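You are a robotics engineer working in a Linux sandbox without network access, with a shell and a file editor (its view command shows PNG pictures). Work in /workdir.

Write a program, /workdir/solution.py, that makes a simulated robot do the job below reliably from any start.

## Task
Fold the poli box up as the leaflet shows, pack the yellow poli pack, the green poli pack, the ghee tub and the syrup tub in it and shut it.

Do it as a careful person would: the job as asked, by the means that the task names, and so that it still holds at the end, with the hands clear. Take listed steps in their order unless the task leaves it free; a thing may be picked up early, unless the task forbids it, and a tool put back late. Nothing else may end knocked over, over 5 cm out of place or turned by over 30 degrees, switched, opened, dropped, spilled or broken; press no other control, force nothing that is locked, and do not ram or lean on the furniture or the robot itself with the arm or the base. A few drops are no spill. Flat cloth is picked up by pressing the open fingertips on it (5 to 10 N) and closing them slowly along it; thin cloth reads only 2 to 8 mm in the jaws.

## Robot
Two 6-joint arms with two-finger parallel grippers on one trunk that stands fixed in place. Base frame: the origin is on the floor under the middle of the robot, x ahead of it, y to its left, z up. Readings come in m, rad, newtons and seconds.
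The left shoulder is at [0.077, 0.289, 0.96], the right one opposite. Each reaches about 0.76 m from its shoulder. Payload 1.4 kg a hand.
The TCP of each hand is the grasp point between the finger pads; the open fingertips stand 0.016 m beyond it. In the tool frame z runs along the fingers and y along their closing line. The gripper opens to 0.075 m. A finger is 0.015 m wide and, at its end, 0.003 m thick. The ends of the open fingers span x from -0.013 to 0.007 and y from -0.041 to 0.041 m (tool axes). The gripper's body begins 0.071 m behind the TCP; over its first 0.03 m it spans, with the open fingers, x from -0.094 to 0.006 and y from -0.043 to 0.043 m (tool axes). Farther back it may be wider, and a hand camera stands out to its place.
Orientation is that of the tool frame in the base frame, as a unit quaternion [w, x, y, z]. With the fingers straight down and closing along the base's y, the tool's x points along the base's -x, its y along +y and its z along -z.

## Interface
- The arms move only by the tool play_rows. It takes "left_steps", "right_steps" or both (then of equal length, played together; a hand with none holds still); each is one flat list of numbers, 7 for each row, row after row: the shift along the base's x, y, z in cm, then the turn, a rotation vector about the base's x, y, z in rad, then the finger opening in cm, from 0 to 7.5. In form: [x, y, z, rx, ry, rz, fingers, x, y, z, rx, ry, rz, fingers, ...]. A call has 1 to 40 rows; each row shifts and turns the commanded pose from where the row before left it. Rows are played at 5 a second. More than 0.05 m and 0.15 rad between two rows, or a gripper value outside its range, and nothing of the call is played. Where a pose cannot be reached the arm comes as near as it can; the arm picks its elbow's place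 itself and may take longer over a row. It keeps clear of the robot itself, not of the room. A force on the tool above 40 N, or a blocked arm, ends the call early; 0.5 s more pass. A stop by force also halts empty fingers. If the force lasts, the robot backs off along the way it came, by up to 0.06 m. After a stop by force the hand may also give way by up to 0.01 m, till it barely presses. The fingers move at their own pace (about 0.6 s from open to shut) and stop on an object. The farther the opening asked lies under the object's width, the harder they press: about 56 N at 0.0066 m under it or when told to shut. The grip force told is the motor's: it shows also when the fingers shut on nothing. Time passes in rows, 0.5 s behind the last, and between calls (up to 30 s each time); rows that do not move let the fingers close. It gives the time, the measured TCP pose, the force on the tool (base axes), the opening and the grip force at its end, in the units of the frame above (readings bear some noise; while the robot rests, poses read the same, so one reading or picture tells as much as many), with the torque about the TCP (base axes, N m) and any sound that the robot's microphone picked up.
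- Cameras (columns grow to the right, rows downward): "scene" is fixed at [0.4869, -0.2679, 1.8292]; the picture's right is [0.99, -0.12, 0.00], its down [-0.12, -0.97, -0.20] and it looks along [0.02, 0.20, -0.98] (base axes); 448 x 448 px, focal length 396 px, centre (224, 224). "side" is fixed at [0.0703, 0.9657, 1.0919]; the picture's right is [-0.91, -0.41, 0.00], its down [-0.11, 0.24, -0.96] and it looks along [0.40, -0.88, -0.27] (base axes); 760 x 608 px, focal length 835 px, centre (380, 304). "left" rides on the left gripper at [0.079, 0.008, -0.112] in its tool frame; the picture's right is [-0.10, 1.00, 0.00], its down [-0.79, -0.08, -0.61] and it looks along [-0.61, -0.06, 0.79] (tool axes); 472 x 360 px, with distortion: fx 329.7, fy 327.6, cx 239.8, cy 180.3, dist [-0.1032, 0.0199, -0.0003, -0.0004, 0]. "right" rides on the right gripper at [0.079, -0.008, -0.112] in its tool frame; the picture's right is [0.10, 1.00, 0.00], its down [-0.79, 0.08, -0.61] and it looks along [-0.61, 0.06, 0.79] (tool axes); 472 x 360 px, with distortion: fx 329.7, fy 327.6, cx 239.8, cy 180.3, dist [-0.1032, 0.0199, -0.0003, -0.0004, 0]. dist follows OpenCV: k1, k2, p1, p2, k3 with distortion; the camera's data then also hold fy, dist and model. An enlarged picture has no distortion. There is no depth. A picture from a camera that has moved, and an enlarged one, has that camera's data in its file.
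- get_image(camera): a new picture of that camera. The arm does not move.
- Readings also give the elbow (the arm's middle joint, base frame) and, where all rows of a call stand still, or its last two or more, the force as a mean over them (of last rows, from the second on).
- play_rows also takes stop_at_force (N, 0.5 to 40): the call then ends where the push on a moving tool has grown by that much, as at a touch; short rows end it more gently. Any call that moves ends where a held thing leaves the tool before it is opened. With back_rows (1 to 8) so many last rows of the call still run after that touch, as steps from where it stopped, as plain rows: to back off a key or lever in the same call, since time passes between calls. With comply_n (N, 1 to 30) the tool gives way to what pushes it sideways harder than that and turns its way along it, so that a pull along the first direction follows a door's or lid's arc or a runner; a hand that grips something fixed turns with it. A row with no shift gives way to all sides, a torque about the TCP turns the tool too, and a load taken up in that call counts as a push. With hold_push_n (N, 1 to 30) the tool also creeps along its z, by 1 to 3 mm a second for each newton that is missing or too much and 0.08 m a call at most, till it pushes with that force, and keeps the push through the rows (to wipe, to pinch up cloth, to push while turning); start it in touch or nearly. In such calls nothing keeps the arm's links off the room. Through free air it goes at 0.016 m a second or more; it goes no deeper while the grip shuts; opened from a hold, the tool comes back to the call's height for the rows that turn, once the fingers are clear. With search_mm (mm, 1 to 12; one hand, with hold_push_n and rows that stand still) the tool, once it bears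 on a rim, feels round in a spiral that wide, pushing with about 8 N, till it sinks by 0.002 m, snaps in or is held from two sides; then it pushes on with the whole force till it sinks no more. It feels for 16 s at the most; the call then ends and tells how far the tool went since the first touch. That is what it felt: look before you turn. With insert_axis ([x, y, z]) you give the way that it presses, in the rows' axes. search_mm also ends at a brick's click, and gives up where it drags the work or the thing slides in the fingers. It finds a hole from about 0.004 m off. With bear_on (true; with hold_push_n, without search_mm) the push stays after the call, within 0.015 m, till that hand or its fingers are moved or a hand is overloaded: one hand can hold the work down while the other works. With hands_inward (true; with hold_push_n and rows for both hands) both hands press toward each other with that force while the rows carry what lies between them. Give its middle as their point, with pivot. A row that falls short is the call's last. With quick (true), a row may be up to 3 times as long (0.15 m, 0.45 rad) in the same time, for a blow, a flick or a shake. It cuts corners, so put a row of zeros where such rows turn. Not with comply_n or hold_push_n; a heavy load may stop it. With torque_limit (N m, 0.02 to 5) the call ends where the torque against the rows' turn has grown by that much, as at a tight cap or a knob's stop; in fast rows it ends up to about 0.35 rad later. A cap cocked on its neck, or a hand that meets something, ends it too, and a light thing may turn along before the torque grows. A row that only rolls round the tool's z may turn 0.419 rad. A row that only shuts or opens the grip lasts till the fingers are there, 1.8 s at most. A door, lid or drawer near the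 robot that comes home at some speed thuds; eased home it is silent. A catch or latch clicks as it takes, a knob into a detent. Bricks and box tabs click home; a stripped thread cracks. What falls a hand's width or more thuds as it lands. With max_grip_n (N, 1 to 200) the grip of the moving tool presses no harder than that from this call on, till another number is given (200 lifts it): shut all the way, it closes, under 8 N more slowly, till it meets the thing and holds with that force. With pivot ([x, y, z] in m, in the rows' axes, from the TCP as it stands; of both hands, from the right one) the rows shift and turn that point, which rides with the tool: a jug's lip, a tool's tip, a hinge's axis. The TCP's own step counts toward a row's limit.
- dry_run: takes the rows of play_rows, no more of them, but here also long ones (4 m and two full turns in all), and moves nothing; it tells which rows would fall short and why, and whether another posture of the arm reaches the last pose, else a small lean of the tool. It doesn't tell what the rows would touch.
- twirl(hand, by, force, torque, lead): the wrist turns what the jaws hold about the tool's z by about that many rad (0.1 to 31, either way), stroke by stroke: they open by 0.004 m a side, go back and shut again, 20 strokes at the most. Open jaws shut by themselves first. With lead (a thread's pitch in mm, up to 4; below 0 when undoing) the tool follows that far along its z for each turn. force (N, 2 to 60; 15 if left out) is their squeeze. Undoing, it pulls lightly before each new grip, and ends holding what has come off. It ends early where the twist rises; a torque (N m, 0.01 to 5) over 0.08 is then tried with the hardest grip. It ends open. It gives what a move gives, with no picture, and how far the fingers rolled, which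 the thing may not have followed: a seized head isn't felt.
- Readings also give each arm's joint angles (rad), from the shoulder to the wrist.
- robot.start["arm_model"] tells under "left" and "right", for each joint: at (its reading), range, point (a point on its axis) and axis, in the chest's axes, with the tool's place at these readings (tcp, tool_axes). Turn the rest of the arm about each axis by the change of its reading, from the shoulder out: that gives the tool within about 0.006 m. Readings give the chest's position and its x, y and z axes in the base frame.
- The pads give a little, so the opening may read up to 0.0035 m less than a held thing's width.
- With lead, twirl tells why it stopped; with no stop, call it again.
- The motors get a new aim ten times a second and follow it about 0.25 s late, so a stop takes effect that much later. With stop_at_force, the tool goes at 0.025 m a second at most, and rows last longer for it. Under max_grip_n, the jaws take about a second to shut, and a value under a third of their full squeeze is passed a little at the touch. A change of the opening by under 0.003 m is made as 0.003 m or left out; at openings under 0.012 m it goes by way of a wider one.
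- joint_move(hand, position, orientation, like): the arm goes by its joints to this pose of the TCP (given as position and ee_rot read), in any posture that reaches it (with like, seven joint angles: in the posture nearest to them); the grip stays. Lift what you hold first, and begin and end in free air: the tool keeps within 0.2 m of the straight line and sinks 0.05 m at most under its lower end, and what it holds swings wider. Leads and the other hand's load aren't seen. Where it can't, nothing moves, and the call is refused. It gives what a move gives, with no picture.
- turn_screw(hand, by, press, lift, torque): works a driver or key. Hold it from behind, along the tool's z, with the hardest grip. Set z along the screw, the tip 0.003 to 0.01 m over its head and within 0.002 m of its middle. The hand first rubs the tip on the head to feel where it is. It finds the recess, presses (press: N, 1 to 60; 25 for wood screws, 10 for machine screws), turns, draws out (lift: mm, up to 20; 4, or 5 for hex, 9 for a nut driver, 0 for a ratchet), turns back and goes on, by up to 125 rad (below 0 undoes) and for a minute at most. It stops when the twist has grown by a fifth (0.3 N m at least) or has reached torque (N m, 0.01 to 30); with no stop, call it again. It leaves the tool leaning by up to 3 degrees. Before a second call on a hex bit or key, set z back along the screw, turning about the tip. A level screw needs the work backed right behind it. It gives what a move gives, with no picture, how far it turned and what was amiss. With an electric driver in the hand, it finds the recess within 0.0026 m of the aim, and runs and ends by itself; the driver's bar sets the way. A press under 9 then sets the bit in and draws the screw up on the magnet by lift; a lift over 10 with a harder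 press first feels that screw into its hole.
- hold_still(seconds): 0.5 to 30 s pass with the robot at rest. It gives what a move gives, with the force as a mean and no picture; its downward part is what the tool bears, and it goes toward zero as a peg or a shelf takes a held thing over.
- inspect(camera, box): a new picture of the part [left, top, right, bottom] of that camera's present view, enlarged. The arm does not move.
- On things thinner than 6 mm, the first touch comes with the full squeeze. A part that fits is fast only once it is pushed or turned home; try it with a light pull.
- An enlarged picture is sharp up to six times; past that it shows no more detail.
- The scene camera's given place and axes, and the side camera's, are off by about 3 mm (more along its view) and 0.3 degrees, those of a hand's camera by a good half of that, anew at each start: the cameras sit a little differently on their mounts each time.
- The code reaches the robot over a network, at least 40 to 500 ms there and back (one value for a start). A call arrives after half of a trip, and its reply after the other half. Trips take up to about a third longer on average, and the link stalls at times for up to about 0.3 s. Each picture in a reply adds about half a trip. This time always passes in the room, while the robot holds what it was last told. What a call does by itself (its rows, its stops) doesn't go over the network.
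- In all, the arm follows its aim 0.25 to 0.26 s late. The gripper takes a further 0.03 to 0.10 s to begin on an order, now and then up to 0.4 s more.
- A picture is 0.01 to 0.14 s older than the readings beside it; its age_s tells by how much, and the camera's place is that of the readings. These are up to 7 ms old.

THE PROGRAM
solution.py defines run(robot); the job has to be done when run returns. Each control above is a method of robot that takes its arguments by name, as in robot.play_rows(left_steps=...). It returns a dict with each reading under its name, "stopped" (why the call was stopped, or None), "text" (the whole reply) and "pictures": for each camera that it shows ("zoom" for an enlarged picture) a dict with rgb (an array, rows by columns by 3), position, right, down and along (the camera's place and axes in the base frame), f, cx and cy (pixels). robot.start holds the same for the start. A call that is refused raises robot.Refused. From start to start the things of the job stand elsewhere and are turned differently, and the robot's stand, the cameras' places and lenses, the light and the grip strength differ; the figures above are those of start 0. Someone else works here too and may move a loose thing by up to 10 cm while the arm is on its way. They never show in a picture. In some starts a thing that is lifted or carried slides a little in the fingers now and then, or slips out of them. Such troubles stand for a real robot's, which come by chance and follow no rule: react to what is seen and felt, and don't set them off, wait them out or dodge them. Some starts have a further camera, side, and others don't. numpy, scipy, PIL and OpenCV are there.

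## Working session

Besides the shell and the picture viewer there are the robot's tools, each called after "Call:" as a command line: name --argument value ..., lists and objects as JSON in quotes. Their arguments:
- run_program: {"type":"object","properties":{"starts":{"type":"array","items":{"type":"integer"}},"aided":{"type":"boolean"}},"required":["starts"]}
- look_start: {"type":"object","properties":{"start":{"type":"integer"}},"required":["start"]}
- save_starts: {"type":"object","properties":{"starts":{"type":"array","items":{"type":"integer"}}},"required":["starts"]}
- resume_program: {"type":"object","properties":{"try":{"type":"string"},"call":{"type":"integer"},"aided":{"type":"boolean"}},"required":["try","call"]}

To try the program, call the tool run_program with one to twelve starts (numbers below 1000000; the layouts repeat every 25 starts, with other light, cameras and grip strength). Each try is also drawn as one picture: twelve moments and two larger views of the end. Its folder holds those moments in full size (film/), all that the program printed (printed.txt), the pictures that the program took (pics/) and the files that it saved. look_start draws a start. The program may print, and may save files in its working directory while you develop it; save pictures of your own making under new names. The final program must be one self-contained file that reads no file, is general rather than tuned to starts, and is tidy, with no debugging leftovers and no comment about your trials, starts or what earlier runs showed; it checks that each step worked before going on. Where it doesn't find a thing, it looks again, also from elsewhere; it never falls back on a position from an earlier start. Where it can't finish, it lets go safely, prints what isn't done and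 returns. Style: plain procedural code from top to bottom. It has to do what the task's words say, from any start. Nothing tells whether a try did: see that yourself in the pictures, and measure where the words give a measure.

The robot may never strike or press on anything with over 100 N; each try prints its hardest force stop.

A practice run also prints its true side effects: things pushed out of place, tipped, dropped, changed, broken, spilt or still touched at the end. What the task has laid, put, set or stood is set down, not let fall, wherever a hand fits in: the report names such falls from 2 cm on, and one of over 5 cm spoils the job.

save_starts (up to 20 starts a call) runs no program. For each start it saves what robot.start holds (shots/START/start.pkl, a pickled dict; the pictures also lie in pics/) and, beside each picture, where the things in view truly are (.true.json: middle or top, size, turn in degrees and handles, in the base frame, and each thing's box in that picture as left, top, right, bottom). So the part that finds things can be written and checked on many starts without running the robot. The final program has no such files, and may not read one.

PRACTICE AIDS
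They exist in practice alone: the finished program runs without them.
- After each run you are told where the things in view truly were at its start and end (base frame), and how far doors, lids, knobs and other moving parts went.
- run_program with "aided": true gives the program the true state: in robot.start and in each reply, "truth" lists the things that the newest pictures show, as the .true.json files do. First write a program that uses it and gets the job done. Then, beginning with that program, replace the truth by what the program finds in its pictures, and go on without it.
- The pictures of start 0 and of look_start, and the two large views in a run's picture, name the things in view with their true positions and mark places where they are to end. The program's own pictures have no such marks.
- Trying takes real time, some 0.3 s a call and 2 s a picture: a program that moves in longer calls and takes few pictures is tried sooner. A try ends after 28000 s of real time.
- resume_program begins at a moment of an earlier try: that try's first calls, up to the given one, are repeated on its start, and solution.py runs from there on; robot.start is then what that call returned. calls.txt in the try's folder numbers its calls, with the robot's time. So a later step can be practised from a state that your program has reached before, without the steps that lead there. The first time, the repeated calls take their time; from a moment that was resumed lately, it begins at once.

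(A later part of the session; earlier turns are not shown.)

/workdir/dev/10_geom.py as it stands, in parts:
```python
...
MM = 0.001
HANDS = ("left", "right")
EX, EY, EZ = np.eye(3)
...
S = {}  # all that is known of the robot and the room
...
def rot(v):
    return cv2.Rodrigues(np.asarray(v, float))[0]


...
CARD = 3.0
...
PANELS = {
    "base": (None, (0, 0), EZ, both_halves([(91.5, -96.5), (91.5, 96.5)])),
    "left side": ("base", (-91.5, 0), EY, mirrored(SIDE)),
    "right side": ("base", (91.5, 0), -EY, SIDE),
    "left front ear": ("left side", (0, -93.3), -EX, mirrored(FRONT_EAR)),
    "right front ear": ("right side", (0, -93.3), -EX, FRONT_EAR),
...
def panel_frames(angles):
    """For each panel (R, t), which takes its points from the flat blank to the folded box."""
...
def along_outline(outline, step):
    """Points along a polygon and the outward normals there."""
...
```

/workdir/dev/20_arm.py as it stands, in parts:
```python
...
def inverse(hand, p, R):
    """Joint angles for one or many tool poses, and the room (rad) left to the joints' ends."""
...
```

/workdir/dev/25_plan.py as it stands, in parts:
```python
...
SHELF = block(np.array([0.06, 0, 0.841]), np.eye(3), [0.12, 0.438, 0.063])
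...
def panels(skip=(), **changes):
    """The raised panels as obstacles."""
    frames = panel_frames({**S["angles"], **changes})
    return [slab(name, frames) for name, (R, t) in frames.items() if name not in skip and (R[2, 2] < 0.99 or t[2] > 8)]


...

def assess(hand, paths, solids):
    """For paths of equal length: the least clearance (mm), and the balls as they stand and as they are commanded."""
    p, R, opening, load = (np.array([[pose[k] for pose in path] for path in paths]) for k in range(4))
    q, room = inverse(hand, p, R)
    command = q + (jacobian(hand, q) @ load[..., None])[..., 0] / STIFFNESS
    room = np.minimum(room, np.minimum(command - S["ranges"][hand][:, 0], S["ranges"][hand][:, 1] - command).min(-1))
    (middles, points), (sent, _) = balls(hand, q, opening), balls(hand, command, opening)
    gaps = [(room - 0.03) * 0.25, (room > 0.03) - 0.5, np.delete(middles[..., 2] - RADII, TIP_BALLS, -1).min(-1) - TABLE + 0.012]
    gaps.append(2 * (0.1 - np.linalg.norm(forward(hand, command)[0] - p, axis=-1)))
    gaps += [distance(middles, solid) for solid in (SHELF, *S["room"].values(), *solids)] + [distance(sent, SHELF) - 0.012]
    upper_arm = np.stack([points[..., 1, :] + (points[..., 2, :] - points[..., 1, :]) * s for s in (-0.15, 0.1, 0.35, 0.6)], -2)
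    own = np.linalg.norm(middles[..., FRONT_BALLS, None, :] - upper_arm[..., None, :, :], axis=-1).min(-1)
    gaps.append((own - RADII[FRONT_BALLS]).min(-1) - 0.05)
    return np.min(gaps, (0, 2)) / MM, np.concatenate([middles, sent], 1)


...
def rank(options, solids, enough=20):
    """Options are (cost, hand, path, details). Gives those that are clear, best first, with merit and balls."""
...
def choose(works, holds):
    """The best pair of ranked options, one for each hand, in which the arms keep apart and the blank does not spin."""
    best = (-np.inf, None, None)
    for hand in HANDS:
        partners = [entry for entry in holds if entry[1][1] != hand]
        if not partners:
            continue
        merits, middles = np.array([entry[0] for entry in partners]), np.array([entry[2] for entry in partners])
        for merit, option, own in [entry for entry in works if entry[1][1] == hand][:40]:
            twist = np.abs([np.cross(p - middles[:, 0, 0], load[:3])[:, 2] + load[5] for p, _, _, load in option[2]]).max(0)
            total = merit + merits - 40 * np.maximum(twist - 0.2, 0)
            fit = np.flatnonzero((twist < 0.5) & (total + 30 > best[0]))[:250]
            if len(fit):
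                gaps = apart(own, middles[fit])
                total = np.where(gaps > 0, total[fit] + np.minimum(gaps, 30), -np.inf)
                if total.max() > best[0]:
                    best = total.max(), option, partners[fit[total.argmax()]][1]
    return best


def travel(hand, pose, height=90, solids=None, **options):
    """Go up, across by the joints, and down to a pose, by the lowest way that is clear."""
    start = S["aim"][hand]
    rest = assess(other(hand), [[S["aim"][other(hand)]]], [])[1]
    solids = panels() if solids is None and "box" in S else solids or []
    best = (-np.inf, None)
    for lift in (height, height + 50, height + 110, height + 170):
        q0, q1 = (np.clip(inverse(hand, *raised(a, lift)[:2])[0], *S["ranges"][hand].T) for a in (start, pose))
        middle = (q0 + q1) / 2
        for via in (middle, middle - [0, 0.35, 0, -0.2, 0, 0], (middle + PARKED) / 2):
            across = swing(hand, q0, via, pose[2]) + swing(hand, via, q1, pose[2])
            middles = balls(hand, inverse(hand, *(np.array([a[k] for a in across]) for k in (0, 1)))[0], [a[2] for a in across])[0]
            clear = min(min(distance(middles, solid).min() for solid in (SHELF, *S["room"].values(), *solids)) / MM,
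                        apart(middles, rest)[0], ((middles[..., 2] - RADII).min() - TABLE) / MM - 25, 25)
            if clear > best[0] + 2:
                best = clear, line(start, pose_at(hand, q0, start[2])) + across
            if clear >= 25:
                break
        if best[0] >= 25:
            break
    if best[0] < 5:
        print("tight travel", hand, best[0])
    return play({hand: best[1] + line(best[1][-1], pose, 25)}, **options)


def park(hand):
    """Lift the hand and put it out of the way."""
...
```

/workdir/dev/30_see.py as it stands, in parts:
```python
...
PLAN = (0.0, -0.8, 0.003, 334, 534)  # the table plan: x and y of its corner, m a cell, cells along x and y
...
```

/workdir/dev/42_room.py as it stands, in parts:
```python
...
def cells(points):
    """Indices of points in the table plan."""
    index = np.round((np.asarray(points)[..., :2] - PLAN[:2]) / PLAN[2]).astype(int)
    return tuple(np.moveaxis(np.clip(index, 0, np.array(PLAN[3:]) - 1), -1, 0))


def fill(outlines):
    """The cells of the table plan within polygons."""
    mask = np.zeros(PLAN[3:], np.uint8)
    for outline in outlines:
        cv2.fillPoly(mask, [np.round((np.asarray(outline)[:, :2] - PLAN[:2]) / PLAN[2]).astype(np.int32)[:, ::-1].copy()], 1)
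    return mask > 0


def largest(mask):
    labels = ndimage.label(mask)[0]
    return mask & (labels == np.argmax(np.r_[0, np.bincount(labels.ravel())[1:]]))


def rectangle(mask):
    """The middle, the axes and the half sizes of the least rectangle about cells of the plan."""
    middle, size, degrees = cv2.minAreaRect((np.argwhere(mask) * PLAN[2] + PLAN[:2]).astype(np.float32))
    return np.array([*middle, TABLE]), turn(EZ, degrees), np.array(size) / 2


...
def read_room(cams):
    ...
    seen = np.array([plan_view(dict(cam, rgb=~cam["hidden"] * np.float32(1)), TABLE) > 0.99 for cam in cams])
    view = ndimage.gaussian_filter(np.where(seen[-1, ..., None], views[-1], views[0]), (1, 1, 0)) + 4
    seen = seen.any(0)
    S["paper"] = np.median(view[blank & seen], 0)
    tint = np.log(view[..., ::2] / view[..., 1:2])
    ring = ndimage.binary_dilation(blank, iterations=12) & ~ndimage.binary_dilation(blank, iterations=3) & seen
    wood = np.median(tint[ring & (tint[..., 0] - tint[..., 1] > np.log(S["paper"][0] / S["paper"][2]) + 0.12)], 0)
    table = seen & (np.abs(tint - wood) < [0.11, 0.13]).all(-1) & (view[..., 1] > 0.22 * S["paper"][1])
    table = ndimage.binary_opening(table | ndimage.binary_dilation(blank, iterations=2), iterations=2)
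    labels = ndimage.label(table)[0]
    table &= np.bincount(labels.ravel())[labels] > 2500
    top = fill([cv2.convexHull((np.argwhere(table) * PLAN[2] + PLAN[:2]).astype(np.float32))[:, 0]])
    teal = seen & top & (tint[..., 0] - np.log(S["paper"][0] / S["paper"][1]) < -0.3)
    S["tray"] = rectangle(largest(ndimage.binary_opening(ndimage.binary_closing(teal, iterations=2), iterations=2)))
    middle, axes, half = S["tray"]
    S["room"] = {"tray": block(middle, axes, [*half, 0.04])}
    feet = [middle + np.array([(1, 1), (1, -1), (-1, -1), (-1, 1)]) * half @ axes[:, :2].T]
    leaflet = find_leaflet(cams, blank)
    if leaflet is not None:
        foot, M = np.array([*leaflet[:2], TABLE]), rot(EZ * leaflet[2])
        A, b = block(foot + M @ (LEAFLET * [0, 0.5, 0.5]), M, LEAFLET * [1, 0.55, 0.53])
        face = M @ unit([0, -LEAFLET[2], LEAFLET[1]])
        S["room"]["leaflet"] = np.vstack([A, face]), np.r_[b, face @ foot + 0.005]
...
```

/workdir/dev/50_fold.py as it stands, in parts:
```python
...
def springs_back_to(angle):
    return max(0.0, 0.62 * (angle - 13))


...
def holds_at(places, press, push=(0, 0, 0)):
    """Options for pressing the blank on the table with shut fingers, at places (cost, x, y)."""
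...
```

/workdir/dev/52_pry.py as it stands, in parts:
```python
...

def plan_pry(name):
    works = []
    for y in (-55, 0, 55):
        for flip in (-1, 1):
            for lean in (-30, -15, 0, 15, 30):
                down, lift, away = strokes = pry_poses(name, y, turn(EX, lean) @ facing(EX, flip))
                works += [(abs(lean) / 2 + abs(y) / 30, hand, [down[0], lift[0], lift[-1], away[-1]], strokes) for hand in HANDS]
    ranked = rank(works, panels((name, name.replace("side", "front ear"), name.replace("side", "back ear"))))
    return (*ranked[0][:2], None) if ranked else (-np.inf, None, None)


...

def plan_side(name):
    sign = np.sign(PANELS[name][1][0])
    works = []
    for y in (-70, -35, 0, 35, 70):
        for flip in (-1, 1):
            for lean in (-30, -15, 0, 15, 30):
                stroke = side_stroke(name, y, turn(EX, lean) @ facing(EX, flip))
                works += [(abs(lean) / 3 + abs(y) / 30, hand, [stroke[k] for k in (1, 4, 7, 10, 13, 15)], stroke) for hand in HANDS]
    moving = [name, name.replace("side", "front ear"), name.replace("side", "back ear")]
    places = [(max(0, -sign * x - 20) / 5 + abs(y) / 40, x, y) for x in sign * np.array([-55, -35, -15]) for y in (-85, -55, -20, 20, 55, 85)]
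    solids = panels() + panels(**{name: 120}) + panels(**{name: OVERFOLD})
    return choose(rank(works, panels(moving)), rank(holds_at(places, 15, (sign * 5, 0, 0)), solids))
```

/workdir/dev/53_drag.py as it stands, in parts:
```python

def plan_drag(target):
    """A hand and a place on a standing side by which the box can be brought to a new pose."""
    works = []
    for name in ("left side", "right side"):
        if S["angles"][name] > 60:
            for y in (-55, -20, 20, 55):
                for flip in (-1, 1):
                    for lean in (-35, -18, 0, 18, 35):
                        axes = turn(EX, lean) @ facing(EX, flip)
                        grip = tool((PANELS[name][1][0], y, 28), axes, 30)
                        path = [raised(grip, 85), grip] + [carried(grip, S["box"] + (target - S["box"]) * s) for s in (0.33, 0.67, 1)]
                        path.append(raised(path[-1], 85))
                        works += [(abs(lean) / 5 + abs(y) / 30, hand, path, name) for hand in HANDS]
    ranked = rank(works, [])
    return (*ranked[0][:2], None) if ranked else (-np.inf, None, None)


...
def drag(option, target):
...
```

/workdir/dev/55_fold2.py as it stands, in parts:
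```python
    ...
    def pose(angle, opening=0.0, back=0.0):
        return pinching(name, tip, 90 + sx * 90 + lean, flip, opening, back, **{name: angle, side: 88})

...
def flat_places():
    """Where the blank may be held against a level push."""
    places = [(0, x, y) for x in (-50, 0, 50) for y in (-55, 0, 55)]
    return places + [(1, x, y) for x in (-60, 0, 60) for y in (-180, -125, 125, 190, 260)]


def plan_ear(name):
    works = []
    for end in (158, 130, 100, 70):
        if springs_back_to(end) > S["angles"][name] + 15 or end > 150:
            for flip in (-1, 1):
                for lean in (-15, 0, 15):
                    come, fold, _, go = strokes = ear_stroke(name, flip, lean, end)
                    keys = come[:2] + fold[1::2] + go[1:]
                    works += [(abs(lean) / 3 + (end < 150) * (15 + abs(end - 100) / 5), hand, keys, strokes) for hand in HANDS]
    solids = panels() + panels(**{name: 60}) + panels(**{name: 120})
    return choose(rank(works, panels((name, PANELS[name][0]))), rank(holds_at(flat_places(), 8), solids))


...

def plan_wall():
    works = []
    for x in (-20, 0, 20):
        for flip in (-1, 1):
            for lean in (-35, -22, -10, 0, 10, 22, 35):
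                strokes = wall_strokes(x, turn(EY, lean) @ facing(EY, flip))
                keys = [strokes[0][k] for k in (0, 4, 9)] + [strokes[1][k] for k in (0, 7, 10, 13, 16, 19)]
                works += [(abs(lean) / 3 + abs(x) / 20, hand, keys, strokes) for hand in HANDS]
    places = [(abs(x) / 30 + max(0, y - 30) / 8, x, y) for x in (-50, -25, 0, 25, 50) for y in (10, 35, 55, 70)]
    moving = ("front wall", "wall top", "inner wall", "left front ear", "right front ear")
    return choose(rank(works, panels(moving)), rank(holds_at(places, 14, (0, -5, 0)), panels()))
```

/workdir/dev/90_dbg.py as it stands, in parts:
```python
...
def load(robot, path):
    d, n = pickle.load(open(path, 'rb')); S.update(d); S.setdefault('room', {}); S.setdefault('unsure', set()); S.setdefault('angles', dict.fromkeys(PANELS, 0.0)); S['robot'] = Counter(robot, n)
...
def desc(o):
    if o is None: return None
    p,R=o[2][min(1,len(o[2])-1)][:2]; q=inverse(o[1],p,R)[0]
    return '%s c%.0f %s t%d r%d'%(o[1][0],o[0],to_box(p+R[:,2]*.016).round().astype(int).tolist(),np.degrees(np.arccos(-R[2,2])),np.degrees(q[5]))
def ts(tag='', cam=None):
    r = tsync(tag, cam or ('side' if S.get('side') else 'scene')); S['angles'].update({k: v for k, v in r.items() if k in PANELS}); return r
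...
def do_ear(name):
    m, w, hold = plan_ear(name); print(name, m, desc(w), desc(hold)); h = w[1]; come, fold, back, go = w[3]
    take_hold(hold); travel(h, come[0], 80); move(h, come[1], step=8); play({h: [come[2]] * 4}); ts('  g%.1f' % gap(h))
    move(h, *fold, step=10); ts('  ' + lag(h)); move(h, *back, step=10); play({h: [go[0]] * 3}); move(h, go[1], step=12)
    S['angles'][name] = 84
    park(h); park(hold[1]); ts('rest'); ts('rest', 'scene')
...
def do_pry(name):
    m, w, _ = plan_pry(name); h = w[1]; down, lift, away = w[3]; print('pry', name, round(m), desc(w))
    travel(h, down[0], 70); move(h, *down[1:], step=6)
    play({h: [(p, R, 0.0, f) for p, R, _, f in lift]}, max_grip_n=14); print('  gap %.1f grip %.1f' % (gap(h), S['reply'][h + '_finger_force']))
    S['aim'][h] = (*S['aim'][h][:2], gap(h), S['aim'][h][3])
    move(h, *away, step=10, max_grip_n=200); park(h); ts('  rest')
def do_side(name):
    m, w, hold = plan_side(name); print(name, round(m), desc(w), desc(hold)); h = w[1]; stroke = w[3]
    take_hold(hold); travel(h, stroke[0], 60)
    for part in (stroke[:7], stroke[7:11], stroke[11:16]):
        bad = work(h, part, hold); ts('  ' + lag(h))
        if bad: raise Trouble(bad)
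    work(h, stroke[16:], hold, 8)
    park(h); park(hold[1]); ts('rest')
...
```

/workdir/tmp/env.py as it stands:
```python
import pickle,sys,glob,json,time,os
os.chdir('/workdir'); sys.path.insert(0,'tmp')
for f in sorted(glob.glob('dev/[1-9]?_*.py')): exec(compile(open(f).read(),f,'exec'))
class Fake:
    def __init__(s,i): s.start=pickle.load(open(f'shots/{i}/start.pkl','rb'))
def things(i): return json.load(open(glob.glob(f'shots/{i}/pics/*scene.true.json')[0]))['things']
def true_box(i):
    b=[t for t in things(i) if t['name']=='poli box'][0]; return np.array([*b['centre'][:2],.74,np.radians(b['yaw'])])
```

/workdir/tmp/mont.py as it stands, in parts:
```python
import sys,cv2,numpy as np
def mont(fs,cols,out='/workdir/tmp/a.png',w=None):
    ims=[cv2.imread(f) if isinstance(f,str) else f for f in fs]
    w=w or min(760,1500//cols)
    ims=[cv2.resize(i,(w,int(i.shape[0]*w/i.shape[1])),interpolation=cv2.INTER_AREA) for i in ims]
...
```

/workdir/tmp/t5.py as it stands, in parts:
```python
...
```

View /workdir/tmp/a.png

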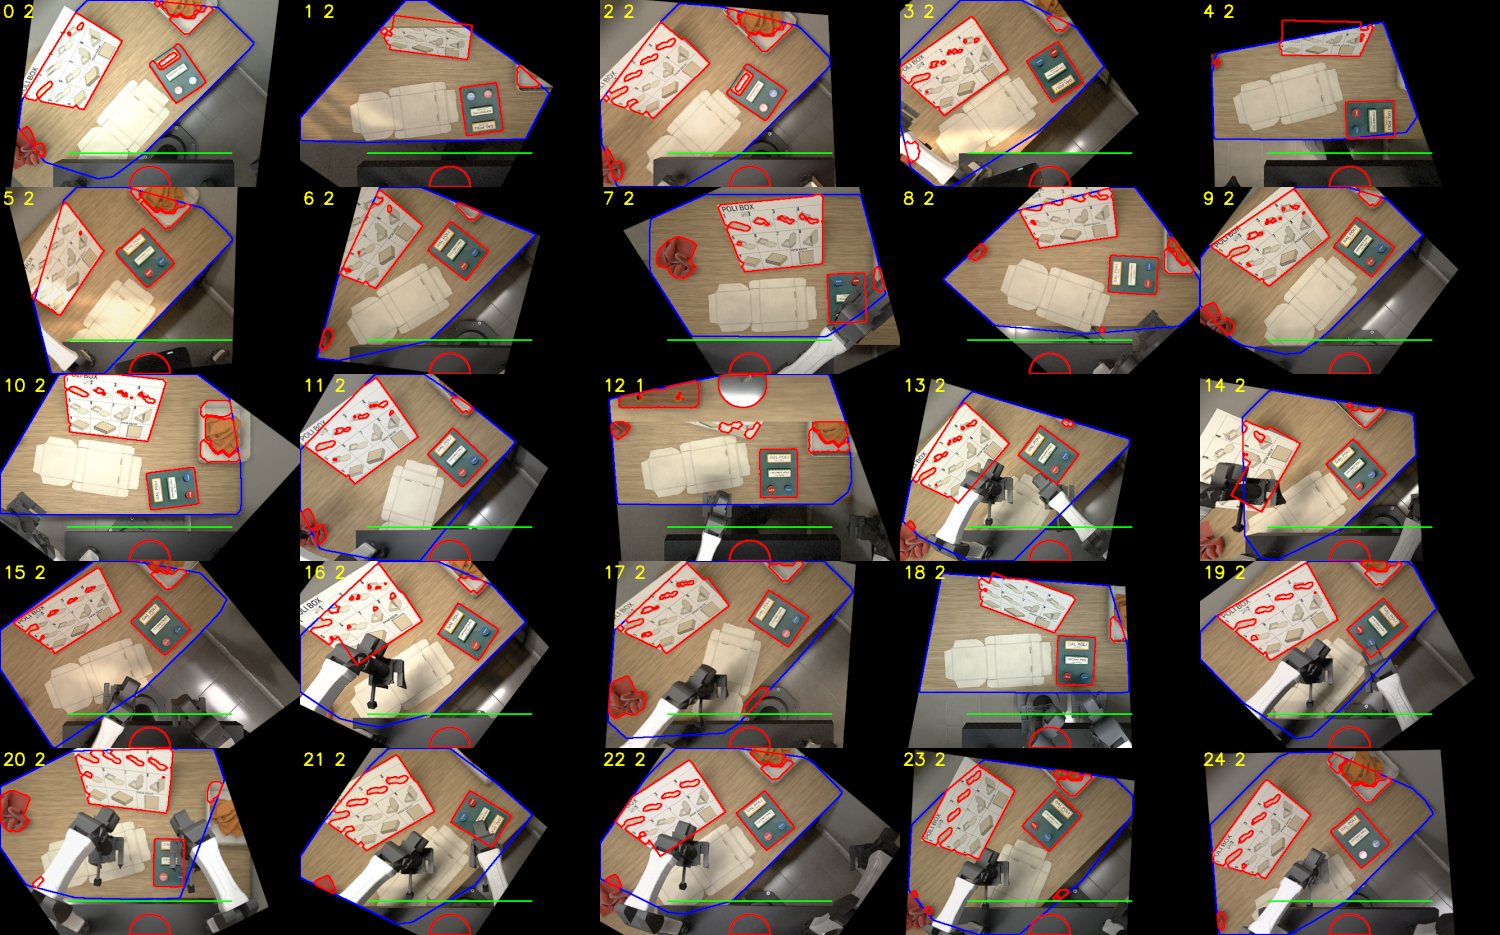

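```bash
cd /workdir; python3 - <<'E'
s=open('dev/42_room.py').read()
s=s.replace("""    S["tray"] = rectangle(largest(ndimage.binary_opening(ndimage.binary_closing(teal, iterations=2), iterations=2)))
""","""    S["tray"] = rectangle(teal & ndimage.binary_fill_holes(largest(ndimage.binary_closing(teal, iterations=3))))
""")
s=s.replace("""    table = ndimage.binary_opening(table | ndimage.binary_dilation(blank, iterations=2), iterations=2)
""","""    table = ndimage.binary_opening(table | ndimage.binary_dilation(blank, iterations=2), iterations=2)
""")
s=s.replace("""    top = fill([cv2.convexHull((np.argwhere(table) * PLAN[2] + PLAN[:2]).astype(np.float32))[:, 0]])
""","""    sure = table & ~ndimage.binary_dilation(blank, iterations=3) | ndimage.binary_erosion(blank, iterations=12)
    top = fill([cv2.convexHull((np.argwhere(sure) * PLAN[2] + PLAN[:2]).astype(np.float32))[:, 0]])
""")
s+='''

def outline_points(angles, names=PANELS, step=15):
    """Points along the edges of the panels, in the box frame."""
    frames, points = panel_frames(angles), []
    for name in names:
        flat = np.vstack([along_outline(PANELS[name][3], step)[0], PANELS[name][3]])
        points.append(np.c_[flat, np.full(len(flat), CARD / 2)] @ frames[name][0].T + frames[name][1])
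    return np.vstack(points)


def placed(points, boxes):
    """Points of the box frame in the base frame, for each of many poses of the box."""
    c, s, (x, y, z) = np.cos(boxes[:, 3:]), np.sin(boxes[:, 3:]), np.asarray(points, float).T * MM
    return np.stack([c * x - s * y, s * x + c * y, z + 0 * c], -1) + boxes[:, None, :3]


def elbow_room(boxes, points):
    """How far (mm) the box's points keep from all things, and its base from the table's edge, at many poses."""
    world = placed(points, boxes)
    gaps = [S["free"][cells(world[:, points[:, 2] < 45])].min(1)]
    for A, b in (SHELF, *S["room"].values()):
        gaps.append((world @ A.T - b).max(-1).min(1) / MM)
    gaps.append(S["top"][cells(placed([(x, y, 0) for x in (-60, 60) for y in (-60, 60)], boxes))].min(1))
    return np.min(gaps, 0)
'''
open('dev/42_room.py','w').write(s)
E
python3 tmp/t5.py; cat > tmp/t7.py <<'E'
exec(open('/workdir/tmp/env.py').read())
rooms=pickle.load(open('tmp/rooms.pkl','rb'))
G=np.mgrid[.22:.56:.015,-.3:.45:.015,.74:.741,-1.6:2.0:.087].reshape(4,-1).T
A0=dict.fromkeys(PANELS,0.0)
A1={**A0,'left side':88,'right side':88}
A2={**A1,**{n:90 for n in PANELS if 'ear' in n},'front wall':90,'wall top':90,'inner wall':90}
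A3={**A2,'back wall':50,'lid':5}
for i in range(25):
    S.update(rooms[i]); b0=S['box']; out='%2d %s'%(i,np.round(b0*[1000,1000,0,57.3])[[0,1,3]].astype(int))
    for A,names in ((A0,['left back ear','right back ear','left front ear']),(A1,['left back ear','right back ear','left front ear']),(A2,['lid','lid flap','left lid wing','right lid wing','base'])):
        g=G[(S['top'][cells(G)]>60)&(S['free'][cells(G)]>90)]
        ok=np.concatenate([elbow_room(c,outline_points(A,step=30)) for c in np.array_split(g,20)])>8; g=g[ok]
        g=g[np.abs(g[:,3]-b0[3])<1.3]
        if not len(g): out+=' none'; continue
        mx=placed(outline_points(A,names),g)[...,0].min(1); 
        near=np.minimum(np.hypot(g[:,0]-.06,g[:,1]-.3),np.hypot(g[:,0]-.06,g[:,1]+.3))<.47
        k=np.argmax(mx*near)
        out+=' | n%5d x%3.0f at %s'%(len(g),mx[k]*1000,np.round(g[k]*[1000,1000,0,57.3])[[0,1,3]].astype(int))
    print(out, np.round(S['tray'][2]*2000))
E
python3 tmp/t7.py
```

```text
 0 [373  90  49] | n 1383 x273 at [445 120  78] | n  518 x318 at [490 165  68] | n 1851 x202 at [370 -15   8] [255. 195.]
 1 [407 157   7] | n 7362 x378 at [520 210  -2] | n 6925 x422 at [520 210  -2] | n10076 x417 at [520 210  -7] [258. 197.]
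 2 [310 237  46] | n 1189 x163 at [355 285  38] | n   14 x213 at [385 315  48] | n 1086 x192 at [295  75  -7] [255. 194.]
 3 [401 271  36] | n 1288 x227 at [415 225  33] | n  273 x281 at [445 240  38] | n 1966 x205 at [460 135  28] [258. 197.]
 4 [493 247  14] | n 4519 x378 at [520 240  -2] | n 4793 x422 at [520 240  -2] | n 7816 x417 at [520 210  -7] [196. 258.]
 5 [313 165  52] | n  962 x192 at [355 210  83] | n   30 x231 at [355  45  13] | n  934 x163 at [355  45  13] [252. 193.]
 6 [398 191  31] | n 2259 x252 at [445 195  58] | n  895 x301 at [475 225  53] | n 2839 x252 at [355 375  -7] [259. 198.]
 7 [ 359 -152    3] | n 2843 x256 at [ 400 -195    3] | n 2301 x345 at [ 445 -105    3] | n 4540 x312 at [415 -90  -7] [260. 199.]
 8 [ 391 -105  -19] | n 5067 x343 at [520 225  23] | n 6038 x407 at [520 240   8] | n 7862 x402 at [ 505 -165   -7] [257. 197.]
 9 [430 156  48] | n 2100 x268 at [460 180  38] | n  962 x318 at [490 195  48] | n 3089 x238 at [430  45  13] [259. 200.]
10 [496 251  -8] | n 3267 x378 at [520 390  -2] | n 3362 x422 at [520 240  -2] | n 5746 x417 at [520 210  -7] [195. 256.]
11 [332 199  74] | n 1840 x208 at [400 255  38] | n  182 x251 at [415 270  38] | n 1950 x197 at [340  90   3] [255. 195.]
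12 [509 206   9] | n 4925 x378 at [520 210  -2] | n 5065 x422 at [520 210  -2] | n 7121 x417 at [520 210  -7] [195. 258.]
13 [256 180  57] | n  840 x147 at [310 210  83] | n    4 x212 at [310  30  -2] | n  688 x190 at [310  30  -2] [257. 197.]
14 [289 214  35] | n  353 x132 at [295 225  83] none | n  344 x 65 at [385 165  48] [258. 198.]
15 [413 199  22] | n 4188 x302 at [490 240  33] | n 2198 x341 at [505 240  38] | n 4702 x312 at [415  75  -7] [255. 195.]
16 [393 189  34] | n 3057 x257 at [445 210  33] | n 1219 x296 at [460 225  38] | n 3731 x297 at [400   0  -7] [259. 198.]
17 [457 105  74] | n 3766 x317 at [505 150  33] | n 1885 x351 at [520 210  43] | n 5058 x317 at [460 -60   3] [255. 195.]
18 [469 196   4] | n 4528 x378 at [520 270  -2] | n 4678 x422 at [520 210  -2] | n 6900 x417 at [520 210  -7] [198. 258.]
19 [383 111  51] | n 3494 x263 at [445 150  28] | n 1356 x311 at [475 165  38] | n 3661 x267 at [370 435  -7] [198. 258.]
20 [440 202  14] | n 3700 x378 at [520 210  -2] | n 2761 x422 at [520 210  -2] | n 6148 x417 at [520 210  -7] [163. 253.]
21 [387  96  49] | n 3053 x248 at [430 150  28] | n 1035 x311 at [475 150  38] | n 3254 x297 at [400 -75  -7] [258. 197.]
22 [400 181  36] | n 1756 x242 at [430 180  33] | n  475 x281 at [445 180  38] | n 2278 x227 at [370  30   3] [254. 194.]
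23 [305 173  67] | n  863 x160 at [355 225  53] | n  172 x316 at [ 490 -195   53] | n 1151 x237 at [340 -45  -7] [197. 257.]
24 [255 182  34] | n  539 x147 at [340 225  58] none | n  471 x 95 at [415 150  48] [256. 196.]
```

```bash
cd /workdir
python3 - <<'E'
s=open('dev/25_plan.py').read()
s=s.replace('''def assess(hand, paths, solids):
    """For paths of equal length: the least clearance (mm), and the balls as they stand and as they are commanded."""
    p, R, opening, load = (np.array([[pose[k] for pose in path] for path in paths]) for k in range(4))
''','''def stacked(paths):
    return [np.array([[pose[k] for pose in path] for path in paths]) for k in range(4)]


def assess(hand, paths, solids):
    """For paths of equal length: the least clearance (mm), and the balls as they stand and as they are commanded."""
    return assess_stacked(hand, *stacked(paths), solids)


def assess_stacked(hand, p, R, opening, load, solids):
''')
s=s.replace('''    best = (-np.inf, None, None)
    for hand in HANDS:
        partners''','''    best = (-np.inf, None, None)
    for hand in HANDS:
        partners''')
s=s.replace('''def travel(hand''','''def plan(job):
    """A job gives options for the working hand and for the holding one, each with their obstacles."""
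    works, obstacles, holds, hold_obstacles = job()
    ranked = rank(works, obstacles)
    if not ranked:
        return -np.inf, None, None
    return choose(ranked, rank(holds, hold_obstacles)) if holds else (ranked[0][0] + 50, ranked[0][1], None)


def travel(hand''')
open('dev/25_plan.py','w').write(s)
import re
s=open('dev/52_pry.py').read()
s=s.replace('''    ranked = rank(works, panels((name, name.replace("side", "front ear"), name.replace("side", "back ear"))))
    return (*ranked[0][:2], None) if ranked else (-np.inf, None, None)''','''    return works, panels((name, name.replace("side", "front ear"), name.replace("side", "back ear"))), [], []''')
s=s.replace("return choose(rank(works, panels(moving)), rank(holds_at(places, 15, (sign * 5, 0, 0)), solids))","return works, panels(moving), holds_at(places, 15, (sign * 5, 0, 0)), solids")
s=s.replace("def plan_pry","def pry_job").replace("def plan_side","def side_job")
open('dev/52_pry.py','w').write(s)
s=open('dev/55_fold2.py').read()
s=s.replace("return choose(rank(works, panels((name, PANELS[name][0]))), rank(holds_at(flat_places(), 8), solids))","return works, panels((name, PANELS[name][0])), holds_at(flat_places(), 8), solids")
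s=s.replace("return choose(rank(works, panels(moving)), rank(holds_at(places, 14, (0, -5, 0)), panels()))","return works, panels(moving), holds_at(places, 14, (0, -5, 0)), panels()")
s=s.replace("def plan_ear","def ear_job").replace("def plan_wall","def wall_job")
s=s.replace("""    for end in (158, 130, 100, 70):
        if springs_back_to(end) > S["angles"][name] + 15 or end > 150:""","""    for end in (158, 100):
        if springs_back_to(end) > S["angles"][name] + 35 or end > 150:""").replace("(end < 150) * (15 + abs(end - 100) / 5)","(end < 150) * 12")
open('dev/55_fold2.py','w').write(s)
s=open('dev/53_drag.py').read()
s=s.replace("def plan_drag","def drag_job").replace('''    ranked = rank(works, [])
    return (*ranked[0][:2], None) if ranked else (-np.inf, None, None)
''','''    return works, [], [], []
''')
s+='''

def stations(may_turn):
    """Poses to which the box can be slid without meeting anything."""
    start, points = S["box"], outline_points(S["angles"], step=25)
    boxes = np.mgrid[0.26:0.54:0.025, -0.25:0.36:0.03, 0:1, -6:7].reshape(4, -1).T * [1, 1, 0, np.radians(10)] + start * [0, 0, 1, 1]
    boxes = boxes[(S["top"][cells(boxes)] > 60) & (may_turn | (boxes[:, 3] == start[3]))]
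    least = min(elbow_room(start[None], points)[0] - 3, 5)
    for s in (1, 0.5, 0.75, 0.25, 0.12, 0.37, 0.62, 0.87):
        boxes = boxes[elbow_room(start + (boxes - start) * s, points) > (10 if s == 1 else least)]
    return boxes


def rough_merits(options, boxes):
    """For each of many poses of the box, the merit of the best option, the box's own panels left aside."""
    merits = np.full(len(boxes), -np.inf)
    spins = np.array([rot(EZ * (box[3] - S["box"][3])) for box in boxes])
    for cost, hand, path, _ in sorted(options, key=lambda option: option[0]):
        p, R, opening, load = (a[0] for a in stacked([path]))
        p, R = (p - S["box"][:3]) @ spins.swapaxes(1, 2) + boxes[:, None, :3], spins[:, None] @ R
        fit = np.flatnonzero((merits < 20 - cost) & (inverse(hand, p, R)[1].min(1) > 0.03))
        if len(fit):
            load = (load.reshape(-1, 3) @ spins[fit].swapaxes(1, 2)).reshape(len(fit), -1, 6)
            gaps = assess_stacked(hand, p[fit], R[fit], opening + 0 * load[..., 0], load, [])[0]
            merits[fit] = np.maximum(merits[fit], np.where(gaps > 0, np.minimum(gaps, 20) - cost, -np.inf))
    return merits


def best_station(job, may_turn=True):
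    """The merit, pose and drag of the best place for a job."""
    start, boxes, best = S["box"], stations(may_turn), (-np.inf, None, None)
    if not len(boxes):
        return best
    way = np.linalg.norm((boxes - start) * [1, 1, 0, 0.15], axis=1)
    reach = np.max([np.linalg.norm((boxes[:, :3] - S["feet"][hand][0])[:, :2], axis=1) for hand in HANDS], 0)
    merits = rough_merits(job()[0], boxes) - 15 * way - 100 * np.maximum(reach - 0.52, 0)
    for _ in range(12):
        k = merits.argmax()
        if merits[k] + 50 <= best[0] + 3:
            break
        option = plan(lambda: drag_job(boxes[k]))[1]
        if option:
            S["box"] = boxes[k]
            best = max(best, (plan(job)[0] - 15 * way[k], boxes[k], option), key=lambda entry: entry[0])
            S["box"] = start
        merits[np.linalg.norm((boxes - boxes[k]) * [1, 1, 0, 0.15], axis=1) < 0.04] = -np.inf
    return best
'''
open('dev/53_drag.py','w').write(s)
s=open('dev/90_dbg.py').read()
s=s.replace("plan_ear(name)","ready(lambda: ear_job(name))").replace("plan_pry(name)","ready(lambda: pry_job(name))").replace("plan_side(name)","ready(lambda: side_job(name))")
s+='''def bx(b): return np.round(b * [1000, 1000, 0, 57.3])[[0, 1, 3]].astype(int).tolist()
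def ready(job, good=52):
    r = plan(job)
    if r[0] < good:
        m, box, option = best_station(job); print('station', r[0], m, box is not None and bx(box), desc(option))
        if m > r[0] + 4:
            drag(option, box); park(option[1]); ts('  dragged', 'scene'); r = plan(job)
    return r
def room(i):
    r = pickle.load(open('/workdir/tmp/rooms.pkl', 'rb'))[i]; S.update({k: r[k] for k in ('room', 'free', 'top', 'tray')})
'''
open('dev/90_dbg.py','w').write(s)
E
cat > tmp/t2.py <<'E'
exec(open('/workdir/tmp/env.py').read())
load(None,'/workdir/runs/052_start0/state_ears.pkl'); room(0); S['angles']['right front ear']=52
for n in ('right front ear','right back ear','left back ear'):
    t=time.time(); job=lambda: ear_job(n); print(n,plan(job)[0],len(stations(True))); m,b,o=best_station(job); print(m,b is not None and bx(b),desc(o),time.time()-t)
    if b is not None: S['box']=b; r=plan(job); print(desc(r[1]),desc(r[2])); S['angles'][n]=86
print(plan(wall_job)[0])
E
python3 tmp/t2.py
```

```text
right front ear 54.19117973344868 49
64.28821327795943 [385, 110, 49] l c1 [-92, -20, 28] t0 r7 2.4225270748138428
l c0 [59, -119, 32] t2 r107 r c4 [0, 125, 6] t21 r-46
right back ear -inf 49
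68.1296694449417 [360, 110, 29] l c1 [-92, -20, 28] t0 r2 1.2772586345672607
l c0 [53, 108, 32] t1 r17 r c1 [-60, -180, 5] t0 r0
left back ear -inf 49
46.9743257186237 [460, 170, 59] l c1 [-92, -20, 28] t0 r-12 1.4591643810272217
l c17 [-110, 131, 30] t14 r21 r c4 [-60, -180, 7] t35 r0
-inf
```

```bash
cd /workdir; wc -l dev/*.py; ls runs | tail -20
```

```text
  136 dev/10_geom.py
  199 dev/20_arm.py
  178 dev/25_plan.py
  136 dev/30_see.py
  127 dev/40_cal.py
  139 dev/42_room.py
   67 dev/50_fold.py
   65 dev/52_pry.py
   83 dev/53_drag.py
   89 dev/55_fold2.py
  121 dev/90_dbg.py
   41 dev/base0.py
   20 dev/kin.py
    2 dev/outline.py
 1403 total
045_start7
046_start7
047_start0
048_start0
049_start0
050_start0
051_start0
052_start0
053_start0
053_start1
053_start10
053_start11
053_start2
053_start3
053_start4
053_start5
053_start6
053_start7
053_start8
053_start9
```

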